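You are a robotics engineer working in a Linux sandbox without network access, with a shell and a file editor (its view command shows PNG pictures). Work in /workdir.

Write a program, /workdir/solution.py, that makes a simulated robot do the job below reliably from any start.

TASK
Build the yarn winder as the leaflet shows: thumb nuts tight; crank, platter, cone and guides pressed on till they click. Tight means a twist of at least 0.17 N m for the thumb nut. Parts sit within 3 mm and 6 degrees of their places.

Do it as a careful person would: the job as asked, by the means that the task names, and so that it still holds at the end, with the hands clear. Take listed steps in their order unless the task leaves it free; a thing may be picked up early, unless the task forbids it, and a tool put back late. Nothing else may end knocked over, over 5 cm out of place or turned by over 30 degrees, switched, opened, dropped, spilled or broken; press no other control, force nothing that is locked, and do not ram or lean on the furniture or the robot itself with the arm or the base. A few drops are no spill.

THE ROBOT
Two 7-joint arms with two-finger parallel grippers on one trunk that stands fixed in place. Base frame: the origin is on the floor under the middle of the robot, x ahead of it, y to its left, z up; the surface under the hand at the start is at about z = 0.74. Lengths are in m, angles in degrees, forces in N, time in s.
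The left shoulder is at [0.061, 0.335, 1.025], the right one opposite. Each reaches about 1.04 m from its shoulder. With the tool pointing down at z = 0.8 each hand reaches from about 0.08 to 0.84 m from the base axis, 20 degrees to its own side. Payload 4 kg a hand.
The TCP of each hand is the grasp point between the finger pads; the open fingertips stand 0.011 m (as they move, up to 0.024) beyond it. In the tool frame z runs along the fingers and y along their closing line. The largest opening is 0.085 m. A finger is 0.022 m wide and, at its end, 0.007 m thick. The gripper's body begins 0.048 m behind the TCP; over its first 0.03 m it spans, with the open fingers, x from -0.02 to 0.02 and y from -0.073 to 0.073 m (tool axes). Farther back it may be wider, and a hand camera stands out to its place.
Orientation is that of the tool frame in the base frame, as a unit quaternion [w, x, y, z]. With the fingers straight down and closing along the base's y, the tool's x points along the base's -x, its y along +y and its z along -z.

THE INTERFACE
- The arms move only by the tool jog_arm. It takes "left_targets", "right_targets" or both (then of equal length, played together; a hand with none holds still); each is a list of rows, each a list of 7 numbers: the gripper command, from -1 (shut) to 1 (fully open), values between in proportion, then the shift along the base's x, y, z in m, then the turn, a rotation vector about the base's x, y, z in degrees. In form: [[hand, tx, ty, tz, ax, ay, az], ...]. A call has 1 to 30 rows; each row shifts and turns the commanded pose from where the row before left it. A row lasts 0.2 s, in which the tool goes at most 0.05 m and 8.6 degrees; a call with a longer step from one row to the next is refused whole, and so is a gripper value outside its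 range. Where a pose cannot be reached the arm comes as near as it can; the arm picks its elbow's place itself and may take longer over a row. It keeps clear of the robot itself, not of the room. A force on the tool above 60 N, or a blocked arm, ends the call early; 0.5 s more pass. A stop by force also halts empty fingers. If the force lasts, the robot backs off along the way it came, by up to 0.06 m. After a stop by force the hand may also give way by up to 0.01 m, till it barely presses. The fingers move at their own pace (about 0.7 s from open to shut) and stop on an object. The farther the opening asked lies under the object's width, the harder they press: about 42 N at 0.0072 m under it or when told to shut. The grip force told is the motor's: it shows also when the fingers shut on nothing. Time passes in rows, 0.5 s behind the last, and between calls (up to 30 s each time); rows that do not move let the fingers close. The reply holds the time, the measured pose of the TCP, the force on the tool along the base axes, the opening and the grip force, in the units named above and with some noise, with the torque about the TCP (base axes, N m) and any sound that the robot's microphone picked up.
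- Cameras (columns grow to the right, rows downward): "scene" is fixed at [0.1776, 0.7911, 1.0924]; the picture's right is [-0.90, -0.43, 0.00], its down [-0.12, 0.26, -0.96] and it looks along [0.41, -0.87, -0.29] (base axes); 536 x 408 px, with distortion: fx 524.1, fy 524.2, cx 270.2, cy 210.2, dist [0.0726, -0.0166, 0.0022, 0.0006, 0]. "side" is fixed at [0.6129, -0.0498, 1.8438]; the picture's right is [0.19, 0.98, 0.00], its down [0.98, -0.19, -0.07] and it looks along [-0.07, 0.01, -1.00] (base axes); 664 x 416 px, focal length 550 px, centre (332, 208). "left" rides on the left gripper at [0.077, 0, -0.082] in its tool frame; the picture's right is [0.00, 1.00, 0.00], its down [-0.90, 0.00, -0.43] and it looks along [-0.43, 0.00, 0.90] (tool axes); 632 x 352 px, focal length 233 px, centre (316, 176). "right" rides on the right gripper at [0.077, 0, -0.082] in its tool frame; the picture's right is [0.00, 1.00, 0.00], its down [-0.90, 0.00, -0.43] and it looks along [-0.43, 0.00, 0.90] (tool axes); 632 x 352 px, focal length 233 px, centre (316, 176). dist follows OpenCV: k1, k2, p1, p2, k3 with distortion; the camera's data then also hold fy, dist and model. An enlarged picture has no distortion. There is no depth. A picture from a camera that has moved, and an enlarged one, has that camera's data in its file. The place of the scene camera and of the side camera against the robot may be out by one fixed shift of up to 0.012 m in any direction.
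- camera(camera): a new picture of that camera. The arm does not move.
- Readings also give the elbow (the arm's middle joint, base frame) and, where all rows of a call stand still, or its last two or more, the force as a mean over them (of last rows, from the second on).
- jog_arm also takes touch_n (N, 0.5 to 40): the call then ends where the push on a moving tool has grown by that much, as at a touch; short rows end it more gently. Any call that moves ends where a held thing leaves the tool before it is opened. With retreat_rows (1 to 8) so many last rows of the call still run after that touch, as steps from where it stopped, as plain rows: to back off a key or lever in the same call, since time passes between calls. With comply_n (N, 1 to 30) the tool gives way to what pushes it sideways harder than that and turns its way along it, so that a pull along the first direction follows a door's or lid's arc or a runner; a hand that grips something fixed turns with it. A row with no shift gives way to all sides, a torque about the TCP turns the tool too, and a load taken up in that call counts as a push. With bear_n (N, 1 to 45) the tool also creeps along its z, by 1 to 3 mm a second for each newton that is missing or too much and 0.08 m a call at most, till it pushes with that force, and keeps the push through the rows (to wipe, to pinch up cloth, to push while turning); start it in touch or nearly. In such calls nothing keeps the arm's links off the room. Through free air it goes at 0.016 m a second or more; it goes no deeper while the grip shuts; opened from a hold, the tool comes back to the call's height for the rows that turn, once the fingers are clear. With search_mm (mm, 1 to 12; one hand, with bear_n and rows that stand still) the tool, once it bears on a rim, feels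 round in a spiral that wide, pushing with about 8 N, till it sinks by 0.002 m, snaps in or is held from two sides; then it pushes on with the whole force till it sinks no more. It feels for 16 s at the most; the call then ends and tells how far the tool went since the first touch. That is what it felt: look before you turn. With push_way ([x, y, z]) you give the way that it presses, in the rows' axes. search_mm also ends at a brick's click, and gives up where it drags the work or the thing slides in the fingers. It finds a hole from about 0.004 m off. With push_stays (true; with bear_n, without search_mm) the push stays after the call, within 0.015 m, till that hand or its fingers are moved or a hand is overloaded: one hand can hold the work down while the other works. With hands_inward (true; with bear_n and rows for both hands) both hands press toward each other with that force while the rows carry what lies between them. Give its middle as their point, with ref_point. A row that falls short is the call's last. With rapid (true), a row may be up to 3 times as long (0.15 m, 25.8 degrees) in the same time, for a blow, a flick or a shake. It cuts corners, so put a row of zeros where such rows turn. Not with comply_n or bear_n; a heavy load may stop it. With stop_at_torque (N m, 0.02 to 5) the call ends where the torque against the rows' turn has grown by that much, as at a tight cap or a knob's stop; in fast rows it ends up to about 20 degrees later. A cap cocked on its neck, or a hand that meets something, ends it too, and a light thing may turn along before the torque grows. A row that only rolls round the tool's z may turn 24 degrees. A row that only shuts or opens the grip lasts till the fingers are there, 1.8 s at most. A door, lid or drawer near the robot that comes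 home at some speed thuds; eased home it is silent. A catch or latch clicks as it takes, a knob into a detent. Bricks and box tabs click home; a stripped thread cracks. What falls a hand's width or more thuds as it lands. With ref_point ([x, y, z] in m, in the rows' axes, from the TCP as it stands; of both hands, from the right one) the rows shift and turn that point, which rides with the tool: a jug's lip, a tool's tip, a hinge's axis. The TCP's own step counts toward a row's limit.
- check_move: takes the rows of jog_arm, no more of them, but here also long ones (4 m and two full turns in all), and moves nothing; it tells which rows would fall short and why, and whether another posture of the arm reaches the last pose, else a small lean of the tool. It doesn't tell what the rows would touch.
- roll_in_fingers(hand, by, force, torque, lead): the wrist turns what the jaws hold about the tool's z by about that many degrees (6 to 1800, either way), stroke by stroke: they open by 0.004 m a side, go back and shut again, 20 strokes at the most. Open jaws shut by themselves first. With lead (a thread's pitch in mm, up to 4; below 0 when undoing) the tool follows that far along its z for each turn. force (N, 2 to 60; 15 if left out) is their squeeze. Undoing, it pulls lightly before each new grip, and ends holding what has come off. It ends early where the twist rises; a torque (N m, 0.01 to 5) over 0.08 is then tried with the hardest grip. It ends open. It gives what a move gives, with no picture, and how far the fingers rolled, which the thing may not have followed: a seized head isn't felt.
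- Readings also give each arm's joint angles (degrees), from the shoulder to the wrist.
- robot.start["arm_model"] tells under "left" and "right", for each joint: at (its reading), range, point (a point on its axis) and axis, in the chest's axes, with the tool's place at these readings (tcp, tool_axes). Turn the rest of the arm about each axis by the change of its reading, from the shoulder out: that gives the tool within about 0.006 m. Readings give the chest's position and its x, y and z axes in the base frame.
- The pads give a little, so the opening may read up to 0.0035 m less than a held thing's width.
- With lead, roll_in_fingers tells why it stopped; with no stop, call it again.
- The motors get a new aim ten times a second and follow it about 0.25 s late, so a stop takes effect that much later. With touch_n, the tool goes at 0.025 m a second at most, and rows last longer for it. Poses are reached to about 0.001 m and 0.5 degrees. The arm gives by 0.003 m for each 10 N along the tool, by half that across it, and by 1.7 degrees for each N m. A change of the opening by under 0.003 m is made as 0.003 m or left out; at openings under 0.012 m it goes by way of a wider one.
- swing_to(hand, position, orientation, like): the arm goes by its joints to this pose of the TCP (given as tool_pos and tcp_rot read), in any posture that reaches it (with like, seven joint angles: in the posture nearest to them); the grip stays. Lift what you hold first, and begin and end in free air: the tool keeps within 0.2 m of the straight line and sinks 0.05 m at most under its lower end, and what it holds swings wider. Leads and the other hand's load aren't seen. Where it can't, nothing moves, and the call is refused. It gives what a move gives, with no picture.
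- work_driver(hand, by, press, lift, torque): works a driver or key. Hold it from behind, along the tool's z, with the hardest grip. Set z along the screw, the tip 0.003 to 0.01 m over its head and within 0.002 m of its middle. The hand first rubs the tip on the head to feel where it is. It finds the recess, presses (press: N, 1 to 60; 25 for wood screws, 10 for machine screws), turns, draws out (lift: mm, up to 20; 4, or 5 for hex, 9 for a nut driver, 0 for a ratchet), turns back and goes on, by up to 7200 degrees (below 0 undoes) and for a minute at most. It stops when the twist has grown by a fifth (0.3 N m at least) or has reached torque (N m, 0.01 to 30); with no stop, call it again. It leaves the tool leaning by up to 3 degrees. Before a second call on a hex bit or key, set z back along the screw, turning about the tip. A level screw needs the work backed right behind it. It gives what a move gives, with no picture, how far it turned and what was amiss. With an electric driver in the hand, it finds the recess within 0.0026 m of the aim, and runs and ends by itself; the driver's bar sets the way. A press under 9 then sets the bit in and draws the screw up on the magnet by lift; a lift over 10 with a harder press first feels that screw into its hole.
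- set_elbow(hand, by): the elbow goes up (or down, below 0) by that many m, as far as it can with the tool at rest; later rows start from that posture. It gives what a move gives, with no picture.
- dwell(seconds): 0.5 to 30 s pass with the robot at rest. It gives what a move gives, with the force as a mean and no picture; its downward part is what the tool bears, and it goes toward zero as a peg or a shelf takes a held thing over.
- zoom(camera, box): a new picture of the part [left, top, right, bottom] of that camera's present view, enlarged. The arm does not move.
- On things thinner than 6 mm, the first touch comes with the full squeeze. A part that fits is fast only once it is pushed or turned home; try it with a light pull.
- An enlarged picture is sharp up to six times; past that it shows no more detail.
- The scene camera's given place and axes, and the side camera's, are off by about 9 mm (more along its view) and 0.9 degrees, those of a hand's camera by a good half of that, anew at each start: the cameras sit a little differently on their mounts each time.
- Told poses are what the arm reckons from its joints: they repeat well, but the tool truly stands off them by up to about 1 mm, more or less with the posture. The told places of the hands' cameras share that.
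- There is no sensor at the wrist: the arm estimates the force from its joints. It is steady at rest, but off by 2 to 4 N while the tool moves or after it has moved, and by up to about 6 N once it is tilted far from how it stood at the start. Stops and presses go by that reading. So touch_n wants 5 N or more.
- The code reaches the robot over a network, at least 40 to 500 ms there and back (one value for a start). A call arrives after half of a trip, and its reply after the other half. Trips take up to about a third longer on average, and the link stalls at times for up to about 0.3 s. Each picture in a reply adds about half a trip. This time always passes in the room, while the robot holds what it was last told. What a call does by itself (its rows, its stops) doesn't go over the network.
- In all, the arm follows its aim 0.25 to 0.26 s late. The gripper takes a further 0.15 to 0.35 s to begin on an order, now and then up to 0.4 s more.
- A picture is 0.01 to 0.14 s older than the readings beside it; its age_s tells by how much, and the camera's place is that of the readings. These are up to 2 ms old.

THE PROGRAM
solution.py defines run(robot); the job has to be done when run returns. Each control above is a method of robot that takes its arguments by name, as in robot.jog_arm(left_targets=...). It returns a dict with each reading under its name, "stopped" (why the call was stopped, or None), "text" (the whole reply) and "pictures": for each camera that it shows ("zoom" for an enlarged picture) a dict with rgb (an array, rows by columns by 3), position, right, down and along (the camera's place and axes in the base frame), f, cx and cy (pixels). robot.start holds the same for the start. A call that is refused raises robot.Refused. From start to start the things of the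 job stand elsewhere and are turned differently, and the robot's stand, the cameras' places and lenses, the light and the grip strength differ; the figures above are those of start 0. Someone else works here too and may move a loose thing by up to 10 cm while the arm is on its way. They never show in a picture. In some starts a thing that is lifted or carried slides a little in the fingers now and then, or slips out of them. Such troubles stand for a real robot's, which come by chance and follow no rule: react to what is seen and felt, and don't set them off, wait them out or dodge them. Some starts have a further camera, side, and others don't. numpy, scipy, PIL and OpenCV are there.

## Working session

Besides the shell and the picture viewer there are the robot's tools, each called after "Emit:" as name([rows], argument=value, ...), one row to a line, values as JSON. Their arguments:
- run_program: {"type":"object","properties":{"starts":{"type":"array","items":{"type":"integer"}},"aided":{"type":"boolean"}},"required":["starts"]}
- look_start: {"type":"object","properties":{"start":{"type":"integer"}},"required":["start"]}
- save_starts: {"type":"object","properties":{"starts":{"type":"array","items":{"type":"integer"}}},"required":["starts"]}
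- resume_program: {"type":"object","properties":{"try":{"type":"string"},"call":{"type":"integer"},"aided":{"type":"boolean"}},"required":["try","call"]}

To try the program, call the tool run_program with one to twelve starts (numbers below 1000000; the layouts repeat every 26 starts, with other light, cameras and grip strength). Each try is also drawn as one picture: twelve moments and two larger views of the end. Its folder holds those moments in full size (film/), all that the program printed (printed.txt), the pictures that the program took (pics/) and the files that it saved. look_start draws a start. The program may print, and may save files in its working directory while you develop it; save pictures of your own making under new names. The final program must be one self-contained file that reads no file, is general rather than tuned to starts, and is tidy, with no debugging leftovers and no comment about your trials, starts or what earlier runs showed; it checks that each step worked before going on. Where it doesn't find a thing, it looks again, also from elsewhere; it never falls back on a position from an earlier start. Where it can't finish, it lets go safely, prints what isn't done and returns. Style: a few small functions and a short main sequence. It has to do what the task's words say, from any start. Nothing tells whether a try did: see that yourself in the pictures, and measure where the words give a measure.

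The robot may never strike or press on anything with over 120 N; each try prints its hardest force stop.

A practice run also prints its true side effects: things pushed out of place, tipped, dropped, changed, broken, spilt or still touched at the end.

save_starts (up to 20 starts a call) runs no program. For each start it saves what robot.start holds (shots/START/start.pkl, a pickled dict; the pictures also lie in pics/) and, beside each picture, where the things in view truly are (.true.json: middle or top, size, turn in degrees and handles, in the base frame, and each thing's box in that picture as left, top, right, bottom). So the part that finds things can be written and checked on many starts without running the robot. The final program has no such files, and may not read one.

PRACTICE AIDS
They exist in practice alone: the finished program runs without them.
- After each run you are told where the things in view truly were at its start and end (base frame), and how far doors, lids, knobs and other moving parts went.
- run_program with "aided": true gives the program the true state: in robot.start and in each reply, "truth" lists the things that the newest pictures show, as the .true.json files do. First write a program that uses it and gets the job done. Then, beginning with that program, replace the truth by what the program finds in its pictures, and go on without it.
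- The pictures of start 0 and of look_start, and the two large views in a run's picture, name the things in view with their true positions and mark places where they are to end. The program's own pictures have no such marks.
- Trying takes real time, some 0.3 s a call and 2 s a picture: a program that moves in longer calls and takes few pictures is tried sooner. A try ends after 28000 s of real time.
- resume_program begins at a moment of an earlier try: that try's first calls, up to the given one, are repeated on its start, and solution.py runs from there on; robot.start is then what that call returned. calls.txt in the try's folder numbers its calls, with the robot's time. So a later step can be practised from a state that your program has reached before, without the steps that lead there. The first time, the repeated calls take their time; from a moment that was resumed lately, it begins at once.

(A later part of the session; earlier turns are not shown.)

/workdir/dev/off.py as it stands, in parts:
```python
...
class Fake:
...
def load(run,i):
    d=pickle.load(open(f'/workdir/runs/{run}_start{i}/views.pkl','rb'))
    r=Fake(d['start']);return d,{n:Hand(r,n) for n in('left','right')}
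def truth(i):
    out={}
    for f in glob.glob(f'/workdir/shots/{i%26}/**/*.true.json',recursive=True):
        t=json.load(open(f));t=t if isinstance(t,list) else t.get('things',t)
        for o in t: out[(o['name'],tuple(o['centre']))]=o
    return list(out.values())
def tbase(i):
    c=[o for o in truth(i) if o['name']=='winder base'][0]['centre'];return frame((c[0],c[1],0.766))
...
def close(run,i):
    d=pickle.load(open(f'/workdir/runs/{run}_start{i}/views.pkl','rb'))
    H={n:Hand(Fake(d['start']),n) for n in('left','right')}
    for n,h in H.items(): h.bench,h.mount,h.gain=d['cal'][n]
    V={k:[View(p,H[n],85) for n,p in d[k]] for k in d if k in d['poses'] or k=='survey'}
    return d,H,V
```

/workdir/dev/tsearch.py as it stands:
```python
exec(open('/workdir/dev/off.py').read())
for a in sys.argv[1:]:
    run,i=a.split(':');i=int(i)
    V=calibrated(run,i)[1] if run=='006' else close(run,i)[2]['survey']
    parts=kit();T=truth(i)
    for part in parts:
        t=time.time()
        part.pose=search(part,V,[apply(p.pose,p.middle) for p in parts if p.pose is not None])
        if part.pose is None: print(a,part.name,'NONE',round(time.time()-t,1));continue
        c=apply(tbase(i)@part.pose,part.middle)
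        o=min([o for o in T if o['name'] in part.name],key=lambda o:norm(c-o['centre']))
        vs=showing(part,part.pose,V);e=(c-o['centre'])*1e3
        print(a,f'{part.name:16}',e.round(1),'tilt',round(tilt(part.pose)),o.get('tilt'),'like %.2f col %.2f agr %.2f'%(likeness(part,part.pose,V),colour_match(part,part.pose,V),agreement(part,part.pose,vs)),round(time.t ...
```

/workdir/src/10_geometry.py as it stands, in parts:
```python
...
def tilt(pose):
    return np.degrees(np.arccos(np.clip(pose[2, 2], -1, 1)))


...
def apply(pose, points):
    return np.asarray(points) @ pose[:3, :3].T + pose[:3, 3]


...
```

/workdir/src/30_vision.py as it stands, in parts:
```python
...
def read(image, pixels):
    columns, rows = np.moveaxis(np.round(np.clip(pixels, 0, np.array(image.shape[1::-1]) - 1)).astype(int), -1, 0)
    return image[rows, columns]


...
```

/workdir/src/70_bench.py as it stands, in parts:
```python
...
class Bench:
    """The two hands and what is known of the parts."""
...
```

Emit:
run_program(starts=[1,3,4,5,6,7,8,9,10,11,13,14])

```text
start 1: the program ran to its end; ended at 93 s after 41 calls; force stops 0; side effects: none; picture: runs/008_start1/film.png
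truly, at the start (base frame, m): large gear middle [0.498, -0.298, 0.775], turned 48.0 degrees; idler gear middle [0.725, 0.109, 0.76], turned 112.0 degrees; small gear middle [0.507, 0.109, 0.775], turned -102.0 degrees; gear plate middle [0.723, -0.098, 0.765], turned -90.0 degrees; thumb nut middle [0.603, 0.174, 0.757], turned 166.0 degrees; yarn guide middle [0.683, 0.285, 0.803], turned -90.0 degrees; thumb nut middle [0.644, -0.42, 0.757], turned -155.0 degrees; yarn guide middle [0.683, -0.465, 0.803], turned -90.0 degrees; crank middle [0.562, -0.389, 0.761], turned -174.0 degrees; platter middle [0.458, 0.008, 0.759], turned 156.0 degrees; winding cone middle [0.715, -0.27, 0.768], turned 67.0 degrees; winder base middle [0.588, -0.09, 0.779], turned -90.0 degrees; yarn winder board middle [0.623, -0.09, 0.753], turned -90.0 degrees
truly, at the end (base frame, m): large gear middle [0.498, -0.298, 0.775], turned 48.0 degrees; idler gear middle [0.725, 0.109, 0.76], turned 112.0 degrees; small gear middle [0.507, 0.109, 0.775], turned -102.0 degrees; gear plate middle [0.723, -0.098, 0.765], turned -90.0 degrees; thumb nut middle [0.603, 0.174, 0.757], turned 166.0 degrees; yarn guide middle [0.683, 0.285, 0.803], turned -90.0 degrees; thumb nut middle [0.644, -0.42, 0.757], turned -155.0 degrees; yarn guide middle [0.683, -0.465, 0.803], turned -90.0 degrees; crank middle [0.562, -0.389, 0.761], turned -174.0 degrees; platter middle [0.458, 0.008, 0.759], turned 156.0 degrees; winding cone middle [0.715, -0.27, 0.768], turned 67.0 degrees; pink tray middle [0.558, -0.645, 0.751], turned 0.0 degrees

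start 3: the program ran to its end; ended at 90 s after 41 calls; force stops 0; side effects: none; picture: runs/008_start3/film.png
truly, at the start (base frame, m): large gear middle [0.476, -0.159, 0.775], turned -151.0 degrees; idler gear middle [0.755, 0.371, 0.76], turned -121.0 degrees; small gear middle [0.486, 0.038, 0.775], turned -171.0 degrees; gear plate middle [0.723, 0.052, 0.765], turned -90.0 degrees; thumb nut middle [0.639, 0.372, 0.757], turned 59.0 degrees; yarn guide middle [0.683, 0.435, 0.803], turned -90.0 degrees; thumb nut middle [0.62, -0.307, 0.757], turned 25.0 degrees; yarn guide middle [0.683, -0.315, 0.803], turned -90.0 degrees; crank middle [0.545, -0.311, 0.761], turned 126.0 degrees; platter middle [0.46, 0.207, 0.759], turned -9.0 degrees; winding cone middle [0.688, -0.123, 0.768], turned -173.0 degrees; pink tray middle [0.558, -0.495, 0.751], turned 0.0 degrees; winder base middle [0.588, 0.06, 0.779], turned -90.0 degrees; yarn winder board middle [0.623, 0.06, 0.753], turned -90.0 degrees; yarn winder leaflet middle [0.872, 0.087, 0.873], turned -90.0 degrees
truly, at the end (base frame, m): large gear middle [0.476, -0.159, 0.775], turned -151.0 degrees; idler gear middle [0.755, 0.371, 0.76], turned -121.0 degrees; small gear middle [0.486, 0.038, 0.775], turned -171.0 degrees; gear plate middle [0.723, 0.052, 0.765], turned -90.0 degrees; thumb nut middle [0.639, 0.372, 0.757], turned 59.0 degrees; yarn guide middle [0.683, 0.435, 0.803], turned -90.0 degrees; thumb nut middle [0.62, -0.307, 0.757], turned 25.0 degrees; yarn guide middle [0.683, -0.315, 0.803], turned -90.0 degrees; crank middle [0.545, -0.311, 0.761], turned 126.0 degrees; platter middle [0.46, 0.207, 0.759], turned -9.0 degrees; winding cone middle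 [0.688, -0.123, 0.768], turned -173.0 degrees; pink tray middle [0.558, -0.495, 0.751], turned 0.0 degrees

start 4: the program ran to its end; ended at 88 s after 41 calls; force stops 0; side effects: none; picture: runs/008_start4/film.png
truly, at the start (base frame, m): large gear middle [0.516, -0.305, 0.774], turned 123.0 degrees; idler gear middle [0.644, 0.385, 0.76], turned -87.0 degrees; small gear middle [0.599, 0.202, 0.775], turned 31.0 degrees; gear plate middle [0.773, -0.048, 0.765], turned -90.0 degrees; thumb nut middle [0.672, 0.246, 0.757], turned -164.0 degrees; yarn guide middle [0.733, 0.335, 0.803], turned -90.0 degrees; thumb nut middle [0.658, -0.356, 0.757], turned 77.0 degrees; yarn guide middle [0.733, -0.415, 0.803], turned -90.0 degrees; crank middle [0.641, -0.407, 0.761], turned -108.0 degrees; platter middle [0.564, 0.29, 0.769], turned 42.0 degrees; winding cone middle [0.781, -0.227, 0.768], turned 98.0 degrees; winder base middle [0.638, -0.04, 0.779], turned -90.0 degrees; yarn winder board middle [0.673, -0.04, 0.753], turned -90.0 degrees; pink tray middle [0.608, -0.595, 0.751], turned 0.0 degrees
truly, at the end (base frame, m): large gear middle [0.516, -0.305, 0.774], turned 123.0 degrees; idler gear middle [0.644, 0.385, 0.76], turned -87.0 degrees; small gear middle [0.599, 0.202, 0.775], turned 31.0 degrees; gear plate middle [0.773, -0.048, 0.765], turned -90.0 degrees; thumb nut middle [0.672, 0.246, 0.757], turned -164.0 degrees; yarn guide middle [0.733, 0.335, 0.803], turned -90.0 degrees; thumb nut middle [0.658, -0.356, 0.757], turned 77.0 degrees; yarn guide middle [0.733, -0.415, 0.803], turned -90.0 degrees; crank middle [0.641, -0.407, 0.761], turned -108.0 degrees; platter middle [0.564, 0.29, 0.769], turned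 42.0 degrees; winding cone middle [0.781, -0.227, 0.768], turned 98.0 degrees; pink tray middle [0.608, -0.595, 0.751], turned 0.0 degrees

start 5: the program ran to its end; ended at 91 s after 41 calls; force stops 0; side effects: none; picture: runs/008_start5/film.png
truly, at the start (base frame, m): large gear middle [0.494, -0.214, 0.775], turned -28.0 degrees; idler gear middle [0.627, 0.462, 0.755], turned 5.0 degrees; small gear middle [0.551, 0.278, 0.775], turned 9.0 degrees; gear plate middle [0.723, 0.002, 0.765], turned -90.0 degrees; thumb nut middle [0.713, 0.272, 0.757], turned -141.0 degrees; yarn guide middle [0.683, 0.385, 0.803], turned -90.0 degrees; thumb nut middle [0.722, -0.239, 0.757], turned 43.0 degrees; yarn guide middle [0.683, -0.365, 0.803], turned -90.0 degrees; crank middle [0.548, -0.302, 0.761], turned -11.0 degrees; platter middle [0.476, 0.271, 0.769], turned -76.0 degrees; winding cone middle [0.7, -0.156, 0.768], turned 126.0 degrees; winder base middle [0.588, 0.01, 0.779], turned -90.0 degrees; yarn winder board middle [0.623, 0.01, 0.753], turned -90.0 degrees; yarn winder leaflet middle [0.87, 0.01, 0.873], turned -90.0 degrees; pink tray middle [0.558, -0.545, 0.751], turned 0.0 degrees
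truly, at the end (base frame, m): large gear middle [0.494, -0.214, 0.775], turned -28.0 degrees; idler gear middle [0.627, 0.462, 0.755], turned 5.0 degrees; small gear middle [0.551, 0.278, 0.775], turned 9.0 degrees; gear plate middle [0.723, 0.002, 0.765], turned -90.0 degrees; thumb nut middle [0.713, 0.272, 0.757], turned -141.0 degrees; yarn guide middle [0.683, 0.385, 0.803], turned -90.0 degrees; thumb nut middle [0.722, -0.239, 0.757], turned 43.0 degrees; yarn guide middle [0.683, -0.365, 0.803], turned -90.0 degrees; crank middle [0.548, -0.302, 0.761], turned -11.0 degrees; platter middle [0.476, 0.271, 0.769], turned -76.0 degrees; winding cone middle [0.7, -0.156, 0.768], turned 126.0 degrees; pink tray middle [0.558, -0.545, 0.751], turned 0.0 degrees

start 6: the program ran to its end; ended at 82 s after 41 calls; force stops 0; side effects: none; picture: runs/008_start6/film.png
truly, at the start (base frame, m): large gear middle [0.462, -0.207, 0.773], turned -167.0 degrees; idler gear middle [0.772, 0.339, 0.76], turned 28.0 degrees; small gear middle [0.514, 0.228, 0.775], turned 70.0 degrees; gear plate middle [0.723, 0.002, 0.765], turned -90.0 degrees; thumb nut middle [0.616, 0.451, 0.749], turned -112.0 degrees; yarn guide middle [0.683, 0.385, 0.803], turned -90.0 degrees; thumb nut middle [0.619, -0.282, 0.757], turned -78.0 degrees; yarn guide middle [0.683, -0.365, 0.803], turned -90.0 degrees; crank middle [0.524, -0.37, 0.761], turned -71.0 degrees; platter middle [0.52, 0.393, 0.769], turned -75.0 degrees; winding cone middle [0.695, -0.176, 0.768], turned 75.0 degrees; winder base middle [0.588, 0.01, 0.779], turned -90.0 degrees; yarn winder board middle [0.623, 0.01, 0.753], turned -90.0 degrees; pink tray middle [0.558, -0.545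, 0.751], turned 0.0 degrees
truly, at the end (base frame, m): large gear middle [0.462, -0.207, 0.773], turned -167.0 degrees; idler gear middle [0.772, 0.339, 0.76], turned 28.0 degrees; small gear middle [0.514, 0.228, 0.775], turned 70.0 degrees; gear plate middle [0.723, 0.002, 0.765], turned -90.0 degrees; thumb nut middle [0.616, 0.451, 0.749], turned -112.0 degrees; yarn guide middle [0.683, 0.385, 0.803], turned -90.0 degrees; thumb nut middle [0.619, -0.282, 0.757], turned -78.0 degrees; yarn guide middle [0.683, -0.365, 0.803], turned -90.0 degrees; crank middle [0.524, -0.37, 0.761], turned -71.0 degrees; platter middle [0.52, 0.393, 0.769], turned -75.0 degrees; winding cone middle [0.695, -0.176, 0.768], turned 75.0 degrees; pink tray middle [0.558, -0.545, 0.751], turned 0.0 degrees

start 7: the program ran to its end; ended at 89 s after 41 calls; force stops 0; side effects: none; picture: runs/008_start7/film.png
truly, at the start (base frame, m): large gear middle [0.575, -0.223, 0.775], turned -18.0 degrees; idler gear middle [0.841, 0.301, 0.755], turned -80.0 degrees; small gear middle [0.536, -0.077, 0.775], turned 52.0 degrees; gear plate middle [0.773, 0.002, 0.765], turned -90.0 degrees; thumb nut middle [0.671, 0.374, 0.757], turned -16.0 degrees; yarn guide middle [0.733, 0.385, 0.803], turned -90.0 degrees; thumb nut middle [0.746, -0.314, 0.757], turned -166.0 degrees; yarn guide middle [0.733, -0.365, 0.803], turned -90.0 degrees; crank middle [0.601, -0.398, 0.761], turned -96.0 degrees; platter middle [0.566, 0.308, 0.769], turned 142.0 degrees; winding cone middle [0.777, -0.206, 0.768], turned 128.0 degrees; pink tray middle [0.608, -0.545, 0.751], turned 0.0 degrees; winder base middle [0.638, 0.01, 0.779], turned -90.0 degrees; yarn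 winder board middle [0.673, 0.01, 0.753], turned -90.0 degrees
truly, at the end (base frame, m): large gear middle [0.575, -0.223, 0.775], turned -18.0 degrees; idler gear middle [0.841, 0.301, 0.755], turned -80.0 degrees; small gear middle [0.536, -0.077, 0.775], turned 52.0 degrees; gear plate middle [0.773, 0.002, 0.765], turned -90.0 degrees; thumb nut middle [0.671, 0.374, 0.757], turned -16.0 degrees; yarn guide middle [0.733, 0.385, 0.803], turned -90.0 degrees; thumb nut middle [0.746, -0.314, 0.757], turned -166.0 degrees; yarn guide middle [0.733, -0.365, 0.803], turned -90.0 degrees; crank middle [0.601, -0.398, 0.761], turned -96.0 degrees; platter middle [0.566, 0.308, 0.769], turned 142.0 degrees; winding cone middle [0.777, -0.206, 0.768], turned 128.0 degrees; pink tray middle [0.608, -0.545, 0.751], turned 0.0 degrees

start 8: the program ran to its end; ended at 98 s after 41 calls; force stops 0; side effects: none; picture: runs/008_start8/film.png
truly, at the start (base frame, m): large gear middle [0.585, -0.142, 0.775], turned -73.0 degrees; idler gear middle [0.761, 0.513, 0.755], turned 105.0 degrees; small gear middle [0.504, 0.263, 0.77], turned -173.0 degrees; gear plate middle [0.773, 0.052, 0.765], turned -90.0 degrees; thumb nut middle [0.686, 0.359, 0.757], turned 28.0 degrees; yarn guide middle [0.733, 0.435, 0.803], turned -90.0 degrees; thumb nut middle [0.652, -0.249, 0.757], turned 177.0 degrees; yarn guide middle [0.733, -0.315, 0.803], turned -90.0 degrees; crank middle [0.557, -0.353, 0.761], turned -4.0 degrees; platter middle [0.583, 0.297, 0.769], turned -85.0 degrees; winding cone middle [0.771, -0.13, 0.768], turned 92.0 degrees; winder base middle [0.638, 0.06, 0.779], turned -90.0 degrees; yarn winder board middle [0.673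, 0.06, 0.753], turned -90.0 degrees; pink tray middle [0.608, -0.495, 0.751], turned 0.0 degrees
truly, at the end (base frame, m): large gear middle [0.585, -0.142, 0.775], turned -73.0 degrees; idler gear middle [0.761, 0.513, 0.755], turned 105.0 degrees; small gear middle [0.504, 0.263, 0.77], turned -173.0 degrees; gear plate middle [0.773, 0.052, 0.765], turned -90.0 degrees; thumb nut middle [0.686, 0.359, 0.757], turned 28.0 degrees; yarn guide middle [0.733, 0.435, 0.803], turned -90.0 degrees; thumb nut middle [0.652, -0.249, 0.757], turned 177.0 degrees; yarn guide middle [0.733, -0.315, 0.803], turned -90.0 degrees; crank middle [0.557, -0.353, 0.761], turned -4.0 degrees; platter middle [0.583, 0.297, 0.769], turned -85.0 degrees; winding cone middle [0.771, -0.13, 0.768], turned 92.0 degrees; pink tray middle [0.608, -0.495, 0.751], turned 0.0 degrees

start 9: the program ran to its end; ended at 93 s after 41 calls; force stops 0; side effects: none; picture: runs/008_start9/film.png
truly, at the start (base frame, m): large gear middle [0.542, -0.281, 0.775], turned 97.0 degrees; idler gear middle [0.658, 0.452, 0.76], turned -132.0 degrees; small gear middle [0.544, 0.421, 0.775], turned 146.0 degrees; gear plate middle [0.773, 0.102, 0.765], turned -90.0 degrees; thumb nut middle [0.717, 0.579, 0.747], turned -148.0 degrees; yarn guide middle [0.733, 0.485, 0.803], turned -90.0 degrees; thumb nut middle [0.694, -0.305, 0.757], turned 156.0 degrees; yarn guide middle [0.733, -0.265, 0.803], turned -90.0 degrees; crank middle [0.532, 0.103, 0.761], turned 141.0 degrees; platter middle [0.542, 0.495, 0.769], turned 1.0 degrees; winding cone middle [0.776, -0.064, 0.768], turned 71.0 degrees; winder base middle [0.638, 0.11, 0.779], turned -90.0 degrees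; yarn winder board middle [0.673, 0.11, 0.753], turned -90.0 degrees; pink tray middle [0.608, -0.445, 0.751], turned 0.0 degrees
truly, at the end (base frame, m): large gear middle [0.542, -0.281, 0.775], turned 97.0 degrees; idler gear middle [0.658, 0.452, 0.76], turned -132.0 degrees; small gear middle [0.544, 0.421, 0.775], turned 146.0 degrees; gear plate middle [0.773, 0.102, 0.765], turned -90.0 degrees; thumb nut middle [0.717, 0.579, 0.747], turned -148.0 degrees; yarn guide middle [0.733, 0.485, 0.803], turned -90.0 degrees; thumb nut middle [0.694, -0.305, 0.757], turned 156.0 degrees; yarn guide middle [0.733, -0.265, 0.803], turned -90.0 degrees; crank middle [0.532, 0.103, 0.761], turned 141.0 degrees; platter middle [0.542, 0.495, 0.769], turned 1.0 degrees; winding cone middle [0.776, -0.064, 0.768], turned 71.0 degrees; pink tray middle [0.608, -0.445, 0.751], turned 0.0 degrees

start 10: the program ran to its end; ended at 91 s after 41 calls; force stops 0; side effects: none; picture: runs/008_start10/film.png
truly, at the start (base frame, m): large gear middle [0.48, -0.208, 0.775], turned -161.0 degrees; idler gear middle [0.582, 0.408, 0.76], turned -48.0 degrees; small gear middle [0.522, 0.24, 0.775], turned 162.0 degrees; gear plate middle [0.723, 0.052, 0.765], turned -90.0 degrees; thumb nut middle [0.649, 0.341, 0.757], turned -63.0 degrees; yarn guide middle [0.683, 0.435, 0.803], turned -90.0 degrees; thumb nut middle [0.734, -0.292, 0.757], turned -122.0 degrees; yarn guide middle [0.683, -0.315, 0.803], turned -90.0 degrees; crank middle [0.525, -0.328, 0.761], turned 43.0 degrees; platter middle [0.488, 0.431, 0.769], turned -63.0 degrees; winding cone middle [0.642, -0.147, 0.768], turned -31.0 degrees; winder base middle [0.588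, 0.06, 0.779], turned -90.0 degrees; pink tray middle [0.558, -0.495, 0.751], turned 0.0 degrees; yarn winder board middle [0.623, 0.06, 0.753], turned -90.0 degrees; yarn winder leaflet middle [0.873, 0.09, 0.873], turned -90.0 degrees
truly, at the end (base frame, m): large gear middle [0.48, -0.208, 0.775], turned -161.0 degrees; idler gear middle [0.582, 0.408, 0.76], turned -48.0 degrees; small gear middle [0.522, 0.24, 0.775], turned 162.0 degrees; gear plate middle [0.723, 0.052, 0.765], turned -90.0 degrees; thumb nut middle [0.649, 0.341, 0.757], turned -63.0 degrees; yarn guide middle [0.683, 0.435, 0.803], turned -90.0 degrees; thumb nut middle [0.734, -0.292, 0.757], turned -122.0 degrees; yarn guide middle [0.683, -0.315, 0.803], turned -90.0 degrees; crank middle [0.525, -0.328, 0.761], turned 43.0 degrees; platter middle [0.488, 0.431, 0.769], turned -63.0 degrees; winding cone middle [0.642, -0.147, 0.768], turned -31.0 degrees; pink tray middle [0.558, -0.495, 0.751], turned 0.0 degrees

start 11: the program ran to its end; ended at 96 s after 41 calls; force stops 0; side effects: none; picture: runs/008_start11/film.png
truly, at the start (base frame, m): large gear middle [0.574, -0.17, 0.775], turned -30.0 degrees; idler gear middle [0.667, 0.291, 0.76], turned -114.0 degrees; small gear middle [0.585, 0.29, 0.775], turned -173.0 degrees; gear plate middle [0.773, 0.052, 0.765], turned -90.0 degrees; thumb nut middle [0.777, 0.499, 0.749], turned -110.0 degrees; yarn guide middle [0.733, 0.435, 0.803], turned -90.0 degrees; thumb nut middle [0.715, -0.365, 0.757], turned 0.0 degrees; yarn guide middle [0.733, -0.315, 0.803], turned -90.0 degrees; crank middle [0.553, -0.274, 0.761], turned -159.0 degrees; platter middle [0.566, 0.409, 0.769], turned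 79.0 degrees; winding cone middle [0.733, -0.155, 0.795], turned -90.0 degrees; winder base middle [0.638, 0.06, 0.779], turned -90.0 degrees; yarn winder board middle [0.673, 0.06, 0.753], turned -90.0 degrees; pink tray middle [0.608, -0.495, 0.751], turned 0.0 degrees
truly, at the end (base frame, m): large gear middle [0.574, -0.17, 0.775], turned -30.0 degrees; idler gear middle [0.667, 0.291, 0.76], turned -114.0 degrees; small gear middle [0.585, 0.29, 0.775], turned -173.0 degrees; gear plate middle [0.773, 0.052, 0.765], turned -90.0 degrees; thumb nut middle [0.777, 0.499, 0.749], turned -110.0 degrees; yarn guide middle [0.733, 0.435, 0.803], turned -90.0 degrees; thumb nut middle [0.715, -0.365, 0.757], turned 0.0 degrees; yarn guide middle [0.733, -0.315, 0.803], turned -90.0 degrees; crank middle [0.553, -0.274, 0.761], turned -159.0 degrees; platter middle [0.566, 0.409, 0.769], turned 79.0 degrees; winding cone middle [0.733, -0.155, 0.795], turned -90.0 degrees; pink tray middle [0.608, -0.495, 0.751], turned 0.0 degrees

start 13: the program ran to its end; ended at 90 s after 41 calls; force stops 0; side effects: none; picture: runs/008_start13/film.png
truly, at the start (base frame, m): large gear middle [0.529, -0.467, 0.775], turned -180.0 degrees; idler gear middle [0.743, 0.321, 0.76], turned 168.0 degrees; small gear middle [0.57, 0.351, 0.775], turned 163.0 degrees; gear plate middle [0.723, -0.048, 0.765], turned -90.0 degrees; thumb nut middle [0.593, 0.27, 0.757], turned -4.0 degrees; yarn guide middle [0.683, 0.335, 0.803], turned -90.0 degrees; thumb nut middle [0.739, -0.33, 0.757], turned -36.0 degrees; yarn guide middle [0.683, -0.415, 0.803], turned -90.0 degrees; crank middle [0.522, -0.375, 0.761], turned 108.0 degrees; platter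 middle [0.536, 0.169, 0.769], turned -122.0 degrees; winding cone middle [0.656, -0.24, 0.768], turned -32.0 degrees; winder base middle [0.588, -0.04, 0.779], turned -90.0 degrees; yarn winder board middle [0.623, -0.04, 0.753], turned -90.0 degrees; yarn winder leaflet middle [0.874, -0.042, 0.873], turned -89.0 degrees; pink tray middle [0.558, -0.595, 0.751], turned 0.0 degrees
truly, at the end (base frame, m): large gear middle [0.529, -0.467, 0.775], turned -180.0 degrees; idler gear middle [0.743, 0.321, 0.76], turned 168.0 degrees; small gear middle [0.57, 0.351, 0.775], turned 163.0 degrees; gear plate middle [0.723, -0.048, 0.765], turned -90.0 degrees; thumb nut middle [0.593, 0.27, 0.757], turned -4.0 degrees; yarn guide middle [0.683, 0.335, 0.803], turned -90.0 degrees; thumb nut middle [0.739, -0.33, 0.757], turned -36.0 degrees; yarn guide middle [0.683, -0.415, 0.803], turned -90.0 degrees; crank middle [0.522, -0.375, 0.761], turned 108.0 degrees; platter middle [0.536, 0.169, 0.769], turned -122.0 degrees; winding cone middle [0.656, -0.24, 0.768], turned -32.0 degrees; pink tray middle [0.558, -0.595, 0.751], turned 0.0 degrees

start 14: the program ran to its end; ended at 88 s after 41 calls; force stops 0; side effects: none; picture: runs/008_start14/film.png
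truly, at the start (base frame, m): large gear middle [0.548, -0.43, 0.773], turned -46.0 degrees; idler gear middle [0.7, 0.22, 0.76], turned -177.0 degrees; small gear middle [0.476, 0.338, 0.775], turned -29.0 degrees; gear plate middle [0.723, 0.002, 0.765], turned -90.0 degrees; thumb nut middle [0.692, 0.476, 0.747], turned -150.0 degrees; yarn guide middle [0.683, 0.385, 0.803], turned -90.0 degrees; thumb nut middle [0.75, -0.294, 0.757], turned 23.0 degrees; yarn guide middle [0.683, -0.365, 0.803], turned -90.0 degrees; crank middle [0.572, -0.212, 0.761], turned 63.0 degrees; platter middle [0.563, 0.364, 0.769], turned 119.0 degrees; winding cone middle [0.683, -0.205, 0.795], turned -90.0 degrees; winder base middle [0.588, 0.01, 0.779], turned -90.0 degrees; yarn winder board middle [0.623, 0.01, 0.753], turned -90.0 degrees; yarn winder leaflet middle [0.871, 0.091, 0.873], turned -90.0 degrees
truly, at the end (base frame, m): large gear middle [0.548, -0.43, 0.773], turned -46.0 degrees; idler gear middle [0.7, 0.22, 0.76], turned -177.0 degrees; small gear middle [0.476, 0.338, 0.775], turned -29.0 degrees; gear plate middle [0.723, 0.002, 0.765], turned -90.0 degrees; thumb nut middle [0.692, 0.476, 0.747], turned -150.0 degrees; yarn guide middle [0.683, 0.385, 0.803], turned -90.0 degrees; thumb nut middle [0.75, -0.294, 0.757], turned 23.0 degrees; yarn guide middle [0.683, -0.365, 0.803], turned -90.0 degrees; crank middle [0.572, -0.212, 0.761], turned 63.0 degrees; platter middle [0.563, 0.364, 0.769], turned 119.0 degrees; winding cone middle [0.683, -0.205, 0.795], turned -90.0 degrees; pink tray middle [0.558, -0.545, 0.751], turned 0.0 degrees
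```

```bash
cd /workdir
cat > dev/tplan.py <<'EOF'
exec(open('/workdir/dev/off.py').read())
for a in sys.argv[1:]:
    run,i=a.split(':');i=int(i)
    d=pickle.load(open(f'/workdir/runs/{run}_start{i}/views.pkl','rb'))
    b=Bench(Fake(d['start']));T=truth(i)
    for h in b.hands: h.bench,h.mount,h.gain=d['cal'][h.name]
    for p in b.parts: p.pose=d['poses'][p.name]
    msg=[]
    for part in b.parts:
        if part.pose is None: msg.append(f'{part.name} NONE');continue
        c=apply(tbase(i)@part.pose,part.middle);o=min([o for o in T if o['name'] in part.name],key=lambda o:norm(c-o['centre']));e=norm(c-o['centre'])*1e3
        if e>3 or abs(tilt(part.pose)-o['tilt'])>6: msg.append(f"{part.name} off {e:.1f} tilt {tilt(part.pose):.0f}/{o['tilt']}")
    print(a,'bench',[((h.bench-tbase(i))[:3,3]*1e3).round(1).tolist() for h in b.hands],msg)
EOF
python3 dev/tplan.py $(for i in 1 3 4 5 6 7 8 9 10 11 13 14; do echo 008:$i; done)
```

```text
008:1 bench [[-0.1, 0.1, -0.2], [0.0, -0.3, -0.0]] []
008:3 bench [[0.7, -0.8, -0.3], [-0.3, -1.0, -0.5]] []
008:4 bench [[-0.1, 0.2, -0.5], [-0.5, 0.3, 0.1]] ['idler gear off 6.0 tilt 0/0']
008:5 bench [[-0.6, -0.3, 0.4], [-0.7, -0.0, -0.1]] []
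008:6 bench [[0.3, 0.9, 0.1], [0.2, 0.7, -0.1]] ['crank off 3.1 tilt 92/90', 'platter off 4.0 tilt 0/0']
008:7 bench [[-0.5, 1.6, -0.4], [1.8, 0.4, 0.2]] []
008:8 bench [[-0.6, -0.2, -0.6], [-1.0, -0.3, 0.1]] ['crank off 3.7 tilt 91/90']
008:9 bench [[-0.2, 0.3, -0.1], [0.1, 1.5, 1.6]] []
008:10 bench [[0.3, -0.1, -0.2], [1.0, -0.9, -0.1]] []
008:11 bench [[0.6, 0.2, -0.7], [1.6, -1.3, -0.8]] ['right thumb nut off 2.0 tilt 29/23']
008:13 bench [[0.4, 0.0, 0.3], [0.6, -0.8, 0.1]] []
008:14 bench [[0.3, 0.7, 0.1], [0.5, -1.8, 0.9]] []
```

```bash
cd /workdir && ls && ls src dev runs && cat dev/build.sh && cat src/10_geometry.py src/20_kit.py
```

```text
__pycache__
dev
pics
runs
shots
solution.py
src
start0
dev:
base.py
build.sh
cal0.pkl
cal0.py
col.py
collect.py
dims.py
fit0.py
geo.py
geo2.py
geo3.py
grip0.py
kin.py
mont.py
off.py
tplan.py
tr.py
tsearch.py

runs:
003_start0
004_start0
005_start0
006_start0
006_start1
006_start12
006_start15
006_start2
006_start3
007_start0
007_start12
007_start15
007_start2
008_start1
008_start10
008_start11
008_start13
008_start14
008_start3
008_start4
008_start5
008_start6
008_start7
008_start8
008_start9

src:
10_geometry.py
20_kit.py
30_vision.py
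40_hand.py
50_calib.py
60_search.py
65_plan.py
70_bench.py
#!/bin/bash
# build.sh [extra files...]
cd /workdir; cat src/*.py "$@" > solution.py; python3 -m py_compile solution.py; wc -l solution.py
"""Builds the yarn winder in the order of its leaflet.

The hand cameras are calibrated on the winder's base. Each part is then found by its colour, located by
fitting its outline, picked up, measured again in the fingers and set on its seat. A part that lies badly
is first stood up on a free spot. Poses are 4 x 4 matrices in m; the kit's drawings are in mm.
"""
from dataclasses import dataclass, field
from functools import cache
from itertools import product

import cv2
import numpy as np
from numpy.linalg import inv, norm
from scipy.optimize import least_squares
from scipy.spatial import ConvexHull
from scipy.spatial.transform import Rotation

MM = 0.001
UP = np.array([0.0, 0.0, 1.0])


class Setback(Exception):
    """A step did not work out; it can be tried again."""


# ---------------------------------------------------------------- geometry

def frame(shift=(0, 0, 0), turn=(0, 0, 0)):
    """The pose with this origin and this rotation vector (degrees)."""
    pose = np.eye(4)
    pose[:3, :3] = cv2.Rodrigues(np.radians(turn))[0]
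    pose[:3, 3] = shift
    return pose


def spin(degrees):
    return frame(turn=(0, 0, degrees))


def pitch(degrees):
    return frame(turn=(0, degrees, 0))


def nudged(pose, shift=(0, 0, 0), turn=(0, 0, 0)):
    """The pose shifted, and turned about its own origin, in the axes that it is given in."""
    return frame(pose[:3, 3] + shift, turn) @ frame(-pose[:3, 3]) @ pose


def turn_between(start, end):
    return Rotation.from_matrix(end[:3, :3] @ start[:3, :3].T).as_rotvec(degrees=True)


def tilt(pose):
    return np.degrees(np.arccos(np.clip(pose[2, 2], -1, 1)))


def heading(vector):
    return np.degrees(np.arctan2(vector[1], vector[0]))


def wrapped(angle, period=360):
    return (angle + period / 2) % period - period / 2


def apply(pose, points):
    return np.asarray(points) @ pose[:3, :3].T + pose[:3, 3]


def lathe(*profile, x=0, y=0):
    """The corners of a convex body of revolution, from (radius, height) pairs in mm."""
    angles = np.linspace(0, 2 * np.pi, 36, endpoint=False)
    return MM * np.array([(x + r * np.cos(a), y + r * np.sin(a), z) for r, z in profile for a in angles])


def block(xs, ys, zs):
    return MM * np.array(list(product(xs, ys, zs)), float)


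def slab(half_outline, zs):
    """The corners of a prism that is symmetric in y, from the (x, y) points of one half in mm."""
    return MM * np.array([(x, side * y, z) for x, y in half_outline for side in (-1, 1) for z in zs], float)


class Hull:
    """A convex obstacle."""

    def __init__(self, corners):
        self.low, self.high = corners.min(0), corners.max(0)
        self.faces = np.unique(ConvexHull(corners).equations.round(5), axis=0)


def clearance(points, hulls, enough=0.04):
    """About the least distance from the points to the hulls, up to enough; below 0 inside one."""
    least, low, high = enough, points.min(0), points.max(0)
    for hull in hulls:
        if max((hull.low - high).max(), (low - hull.high).max()) < least:
            near = points[np.maximum(hull.low - points, points - hull.high).max(1) < least]
            least = (near @ hull.faces[:, :3].T + hull.faces[:, 3]).max(1).min(initial=least)
    return least


def skin(solid, spacing):
    """Points spread over the surface of a convex solid."""
    points = []
    for corners in solid[ConvexHull(solid).simplices]:
        n = int(np.ptp(corners, axis=0).max() / spacing * 1.5) + 1
        points += [np.array([i, j, n - i - j]) @ corners / n for i in range(n + 1) for j in range(n + 1 - i)]
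    points = np.array(points)
    kept = np.unique(np.round(points / spacing), axis=0, return_index=True)[1]
    return np.vstack([points[kept], solid[::1 + len(solid) // 20]])

# ---------------------------------------------------------------- the kit

# Colours as ranges of hue (degrees), saturation and value, after white balance on the board.
BOARD_RGB = np.array([100.0, 110.0, 116.0])
RED = (-14, 14, 0.40, 1, 15, 999)
BLUE = (207, 232, 0.42, 1, 15, 999)
YELLOW = (41, 62, 0.52, 1, 30, 999)
BRASS = (37, 56, 0.52, 1, 25, 999)
GLINT = (46, 70, 0.25, 1, 190, 999)
PINK = (-42, -14, 0.35, 1, 25, 999)
CREAM = (10, 80, 0, 0.24, 125, 999)
STEEL = (0, 360, 0, 0.075, 105, 999)
CHARCOAL = (0, 360, 0, 0.10, 0, 95)
BLACK = (0, 360, 0, 0.30, 0, 48)
BEECH = (20, 33, 0.46, 1, 50, 999)


@dataclass
class Grip:
    """Where a part is pinched: along an upright line between two heights (mm, in the part's axes)."""
    width: float
    heights: tuple
    at: tuple = (0, 0)
    spins: tuple = None  # directions in which the hand may stand; None is all round


@dataclass(eq=False)
class Part:
    """A part's drawing and seat, and where it was last seen."""
    name: str
    colours: list
    body: list  # convex solids
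    grips: list = ()
    seat: np.ndarray = None  # its final pose, from the middle of the base's top
    lead_in: float = 0  # how far above its seat it meets its pin or hole
    rests: list = ()  # the ways in which it can lie, the likeliest first
    detail: list = None  # a finer drawing than the body, where there is one
    holes: list = ()  # the rims of the holes in its top
    ridges: list = ()  # other edges that show from above
    flanks: list = field(default_factory=list)  # solids against which the outline is not to be trusted
    paint: list = None  # pairs of colours and solids, unless it is of one colour all over; it is spotted by the first
    teeth: int = 0
    round: bool = True
    pose: np.ndarray = None
    seated: bool = False

    def __post_init__(self):
        self.detail = self.detail or self.body
        self.corners = np.vstack(self.body)
        self.middle = (self.corners.min(0) + self.corners.max(0)) / 2
        self.radius = norm(self.corners - self.middle, axis=1).max()
        self.skin = np.vstack([skin(solid, 8 * MM) for solid in self.body])
        self.patches = [(colours, np.vstack([skin(solid, 5 * MM) for solid in solids]))
                        for colours, solids in self.paint or [(self.colours, self.body)]]
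        self.marks = self.patches[0][1]


def tipped(*angles):
    return [pitch(angle) for angle in angles]


def place(x, y, z, angle=0):
    return frame(MM * np.array([x, y, z]), angle * UP)


def gear(name, colour, teeth, y, rests, shaft=True):
    """A gear of module 3 with a hub and, on two of them, a shaft."""
    r = 1.5 * teeth
    tooth = slab([(r - 3.5, 2.5), (r, 1.87), (r + 2.68, 0.67)], (0, 10))
    top = [lathe((10.5, 0), (10.5, 19.5), (10.1, 19.9))] + [lathe((6.95, 0), (6.95, 48.9), (5.9, 50))] * shaft
    wheel = [lathe((r - 3.28, 0), (r - 3.28, 10))] + [apply(spin(360 * k / teeth), tooth) for k in range(teeth)]
    grips = [Grip(14, (21, 49))] if shaft else [Grip(21, (11, 19.5)), Grip(2 * r + 4, (0, 10))]
    return Part(name, [colour], [lathe((r + 2, 0), (r + 2, 10))] + top, grips, place(0, y, 2), 18 * MM, rests,
                detail=wheel + top, holes=[] if shaft else [lathe((3.25, 19.9))], teeth=teeth)


def gear_plate():
    holes = [lathe((r, 6), y=y) for y, r in ((-96, 3.8), (-42, 7.8), (55, 7.8), (96, 3.8))]
    grips = [Grip(40, (0, 6), (0, y), (90, 270)) for y in (0, -20, 20)]
    body = [block((-20, 20), (-110, 110), (0, 6))]
    return Part("gear plate", [STEEL], body, grips, place(0, -18, 22), 30 * MM, [place(0, 0, 12), place(0, 0, 0)],
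                detail=[block((-20, 20), (-110, 110), (5.8, 6))], holes=holes, flanks=body, round=False)


def thumb_nut(name, y):
    return Part(name, [BRASS, GLINT], [lathe((12.05, 3.9), (12.05, 14)), lathe((7, 0), (7, 4))], [Grip(24, (4, 14))],
                place(0, y, 28), 14 * MM, tipped(0, 22, 100), holes=[lathe((3.3, 14))])


def crank():
    hub = lathe((11.9, 0), (11.9, 12.2))
    arm = slab([(-11.9, 7.4), (-6, 12.3), (49, 8.4), (52.8, 7.4), (55.1, 3.3)], (12.2, 18.7))
    knob = lathe((4.3, 18.7), (9.7, 35.4), (9.15, 47.7), (7.1, 49.8), x=45.4)
    rests = [frame(turn=(side * angle, 0, 0)) for angle in (90, 70, 110) for side in (-1, 1)] + tipped(16)
    return Part("crank", [CHARCOAL, BLACK, BEECH], [hub, arm, knob], [Grip(24, (2, 18), spins=(0, 180)), Grip(19.2, (33, 48), (45.4, 0))],
                place(0, -60, 40, -90), 12 * MM, rests, paint=[([BEECH], [knob]), ([CHARCOAL, BLACK], [hub, arm])], round=False)


def platter():
    body = [lathe((30, 14), (30, 19), (29, 20)), lathe((9, 20), (9, 36), (8, 38)), lathe((12, 0), (12, 14))]
    return Part("platter", [CREAM], body, [Grip(18, (21, 36))], place(0, 37, 40), 12 * MM, tipped(0, 14, 30, 141),
                ridges=[lathe((29.3, 19.8)), lathe((8, 38))])


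def winding_cone():
    body = [lathe((19.1, 0), (19.1, 18.5)), lathe((18.5, 18.5), (13.3, 81.2)),
            lathe((13.3, 81.2), (15.6, 86), (14.8, 87.8), (13.6, 90.1))]
    return Part("winding cone", [PINK], body, [Grip(32, (52, 87)), Grip(36, (20, 50))], place(0, 37, 60), 18 * MM, tipped(93, 0, 180))


def yarn_guide(name, x):
    head = [lathe((4.95, 97), (8, 102.5), (8, 105.7), (7.4, 106.8)), lathe((5.9, 86.2), (8, 89.2), (8, 92.1), (4.95, 97))]
    return Part(name, [CREAM, STEEL], head + [lathe((4, 0), (4, 86.2))], [Grip(16, (88, 105))], place(x, 122, -12), 12 * MM,
                tipped(0, 87.5), paint=[([CREAM, STEEL], head)])


def kit():
    """The parts in the order of the leaflet."""
    return [gear("idler gear", YELLOW, 14, -2.5, tipped(0, 15, 180, 144, 90), shaft=False),
            gear("small gear", RED, 12, 37, tipped(0, 17, 104)),
            gear("large gear", BLUE, 24, -60, tipped(0, 12, 129)),
            gear_plate(), thumb_nut("left thumb nut", 78), thumb_nut("right thumb nut", -114),
            crank(), platter(), winding_cone(), yarn_guide("far yarn guide", 36), yarn_guide("near yarn guide", -36)]


BASE = Part("base", [CREAM], [block((-59.8, 59.8), (-139.8, 139.8), (-1, -0.8))], round=False,
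            holes=[lathe((4.6, -0.5), x=x, y=122) for x in (-36, 36)], flanks=[block((-60, 60), (-140, 140), (-16, -1))])

# What stands round the base, from the middle of its top.
TABLE_Z, BOARD_Z = -26 * MM, -16 * MM
BOARD = block((-115, 185), (-430, 430), (-60, -16))
LEAFLET = Hull(MM * np.array([(x, y, z) for x, z in ((182, -26), (372, 242), (400, 242), (400, -26)) for y in (-250, 250)]))
WORKING_AREA = Hull(block((-300, 340), (-580, 600), (-50, 50)))
FIXTURES = [LEAFLET] + [Hull(solid) for solid in (
    BOARD,
    block((-330, 400), (-900, 600), (-90, -26)),  # table
    block((-60, 60), (-140, 140), (-20, 0)),  # base
    block((-115, 55), (-605, -505), (-30, -4)),  # tray
    block((-28, -6), (-340, -330), (-20, -3)),  # the crank's rest
    *[block((113, 157), (y - 5, y + 5), (-20, -4)) for y in (-78, 62)],  # the plate's rests
    *[lathe((12, -20), (12, 0), x=95, y=y) for y in (-375, 375)],  # the guides' holders
    *[lathe((4, -5), (4, 20), y=y) for y in (-60, -2.5, 37)],  # pins
    *[lathe((r, -5), (r, z), y=y) for y in (-114, 78) for r, z in ((7, 22), (3, 42))],  # studs
)]
```

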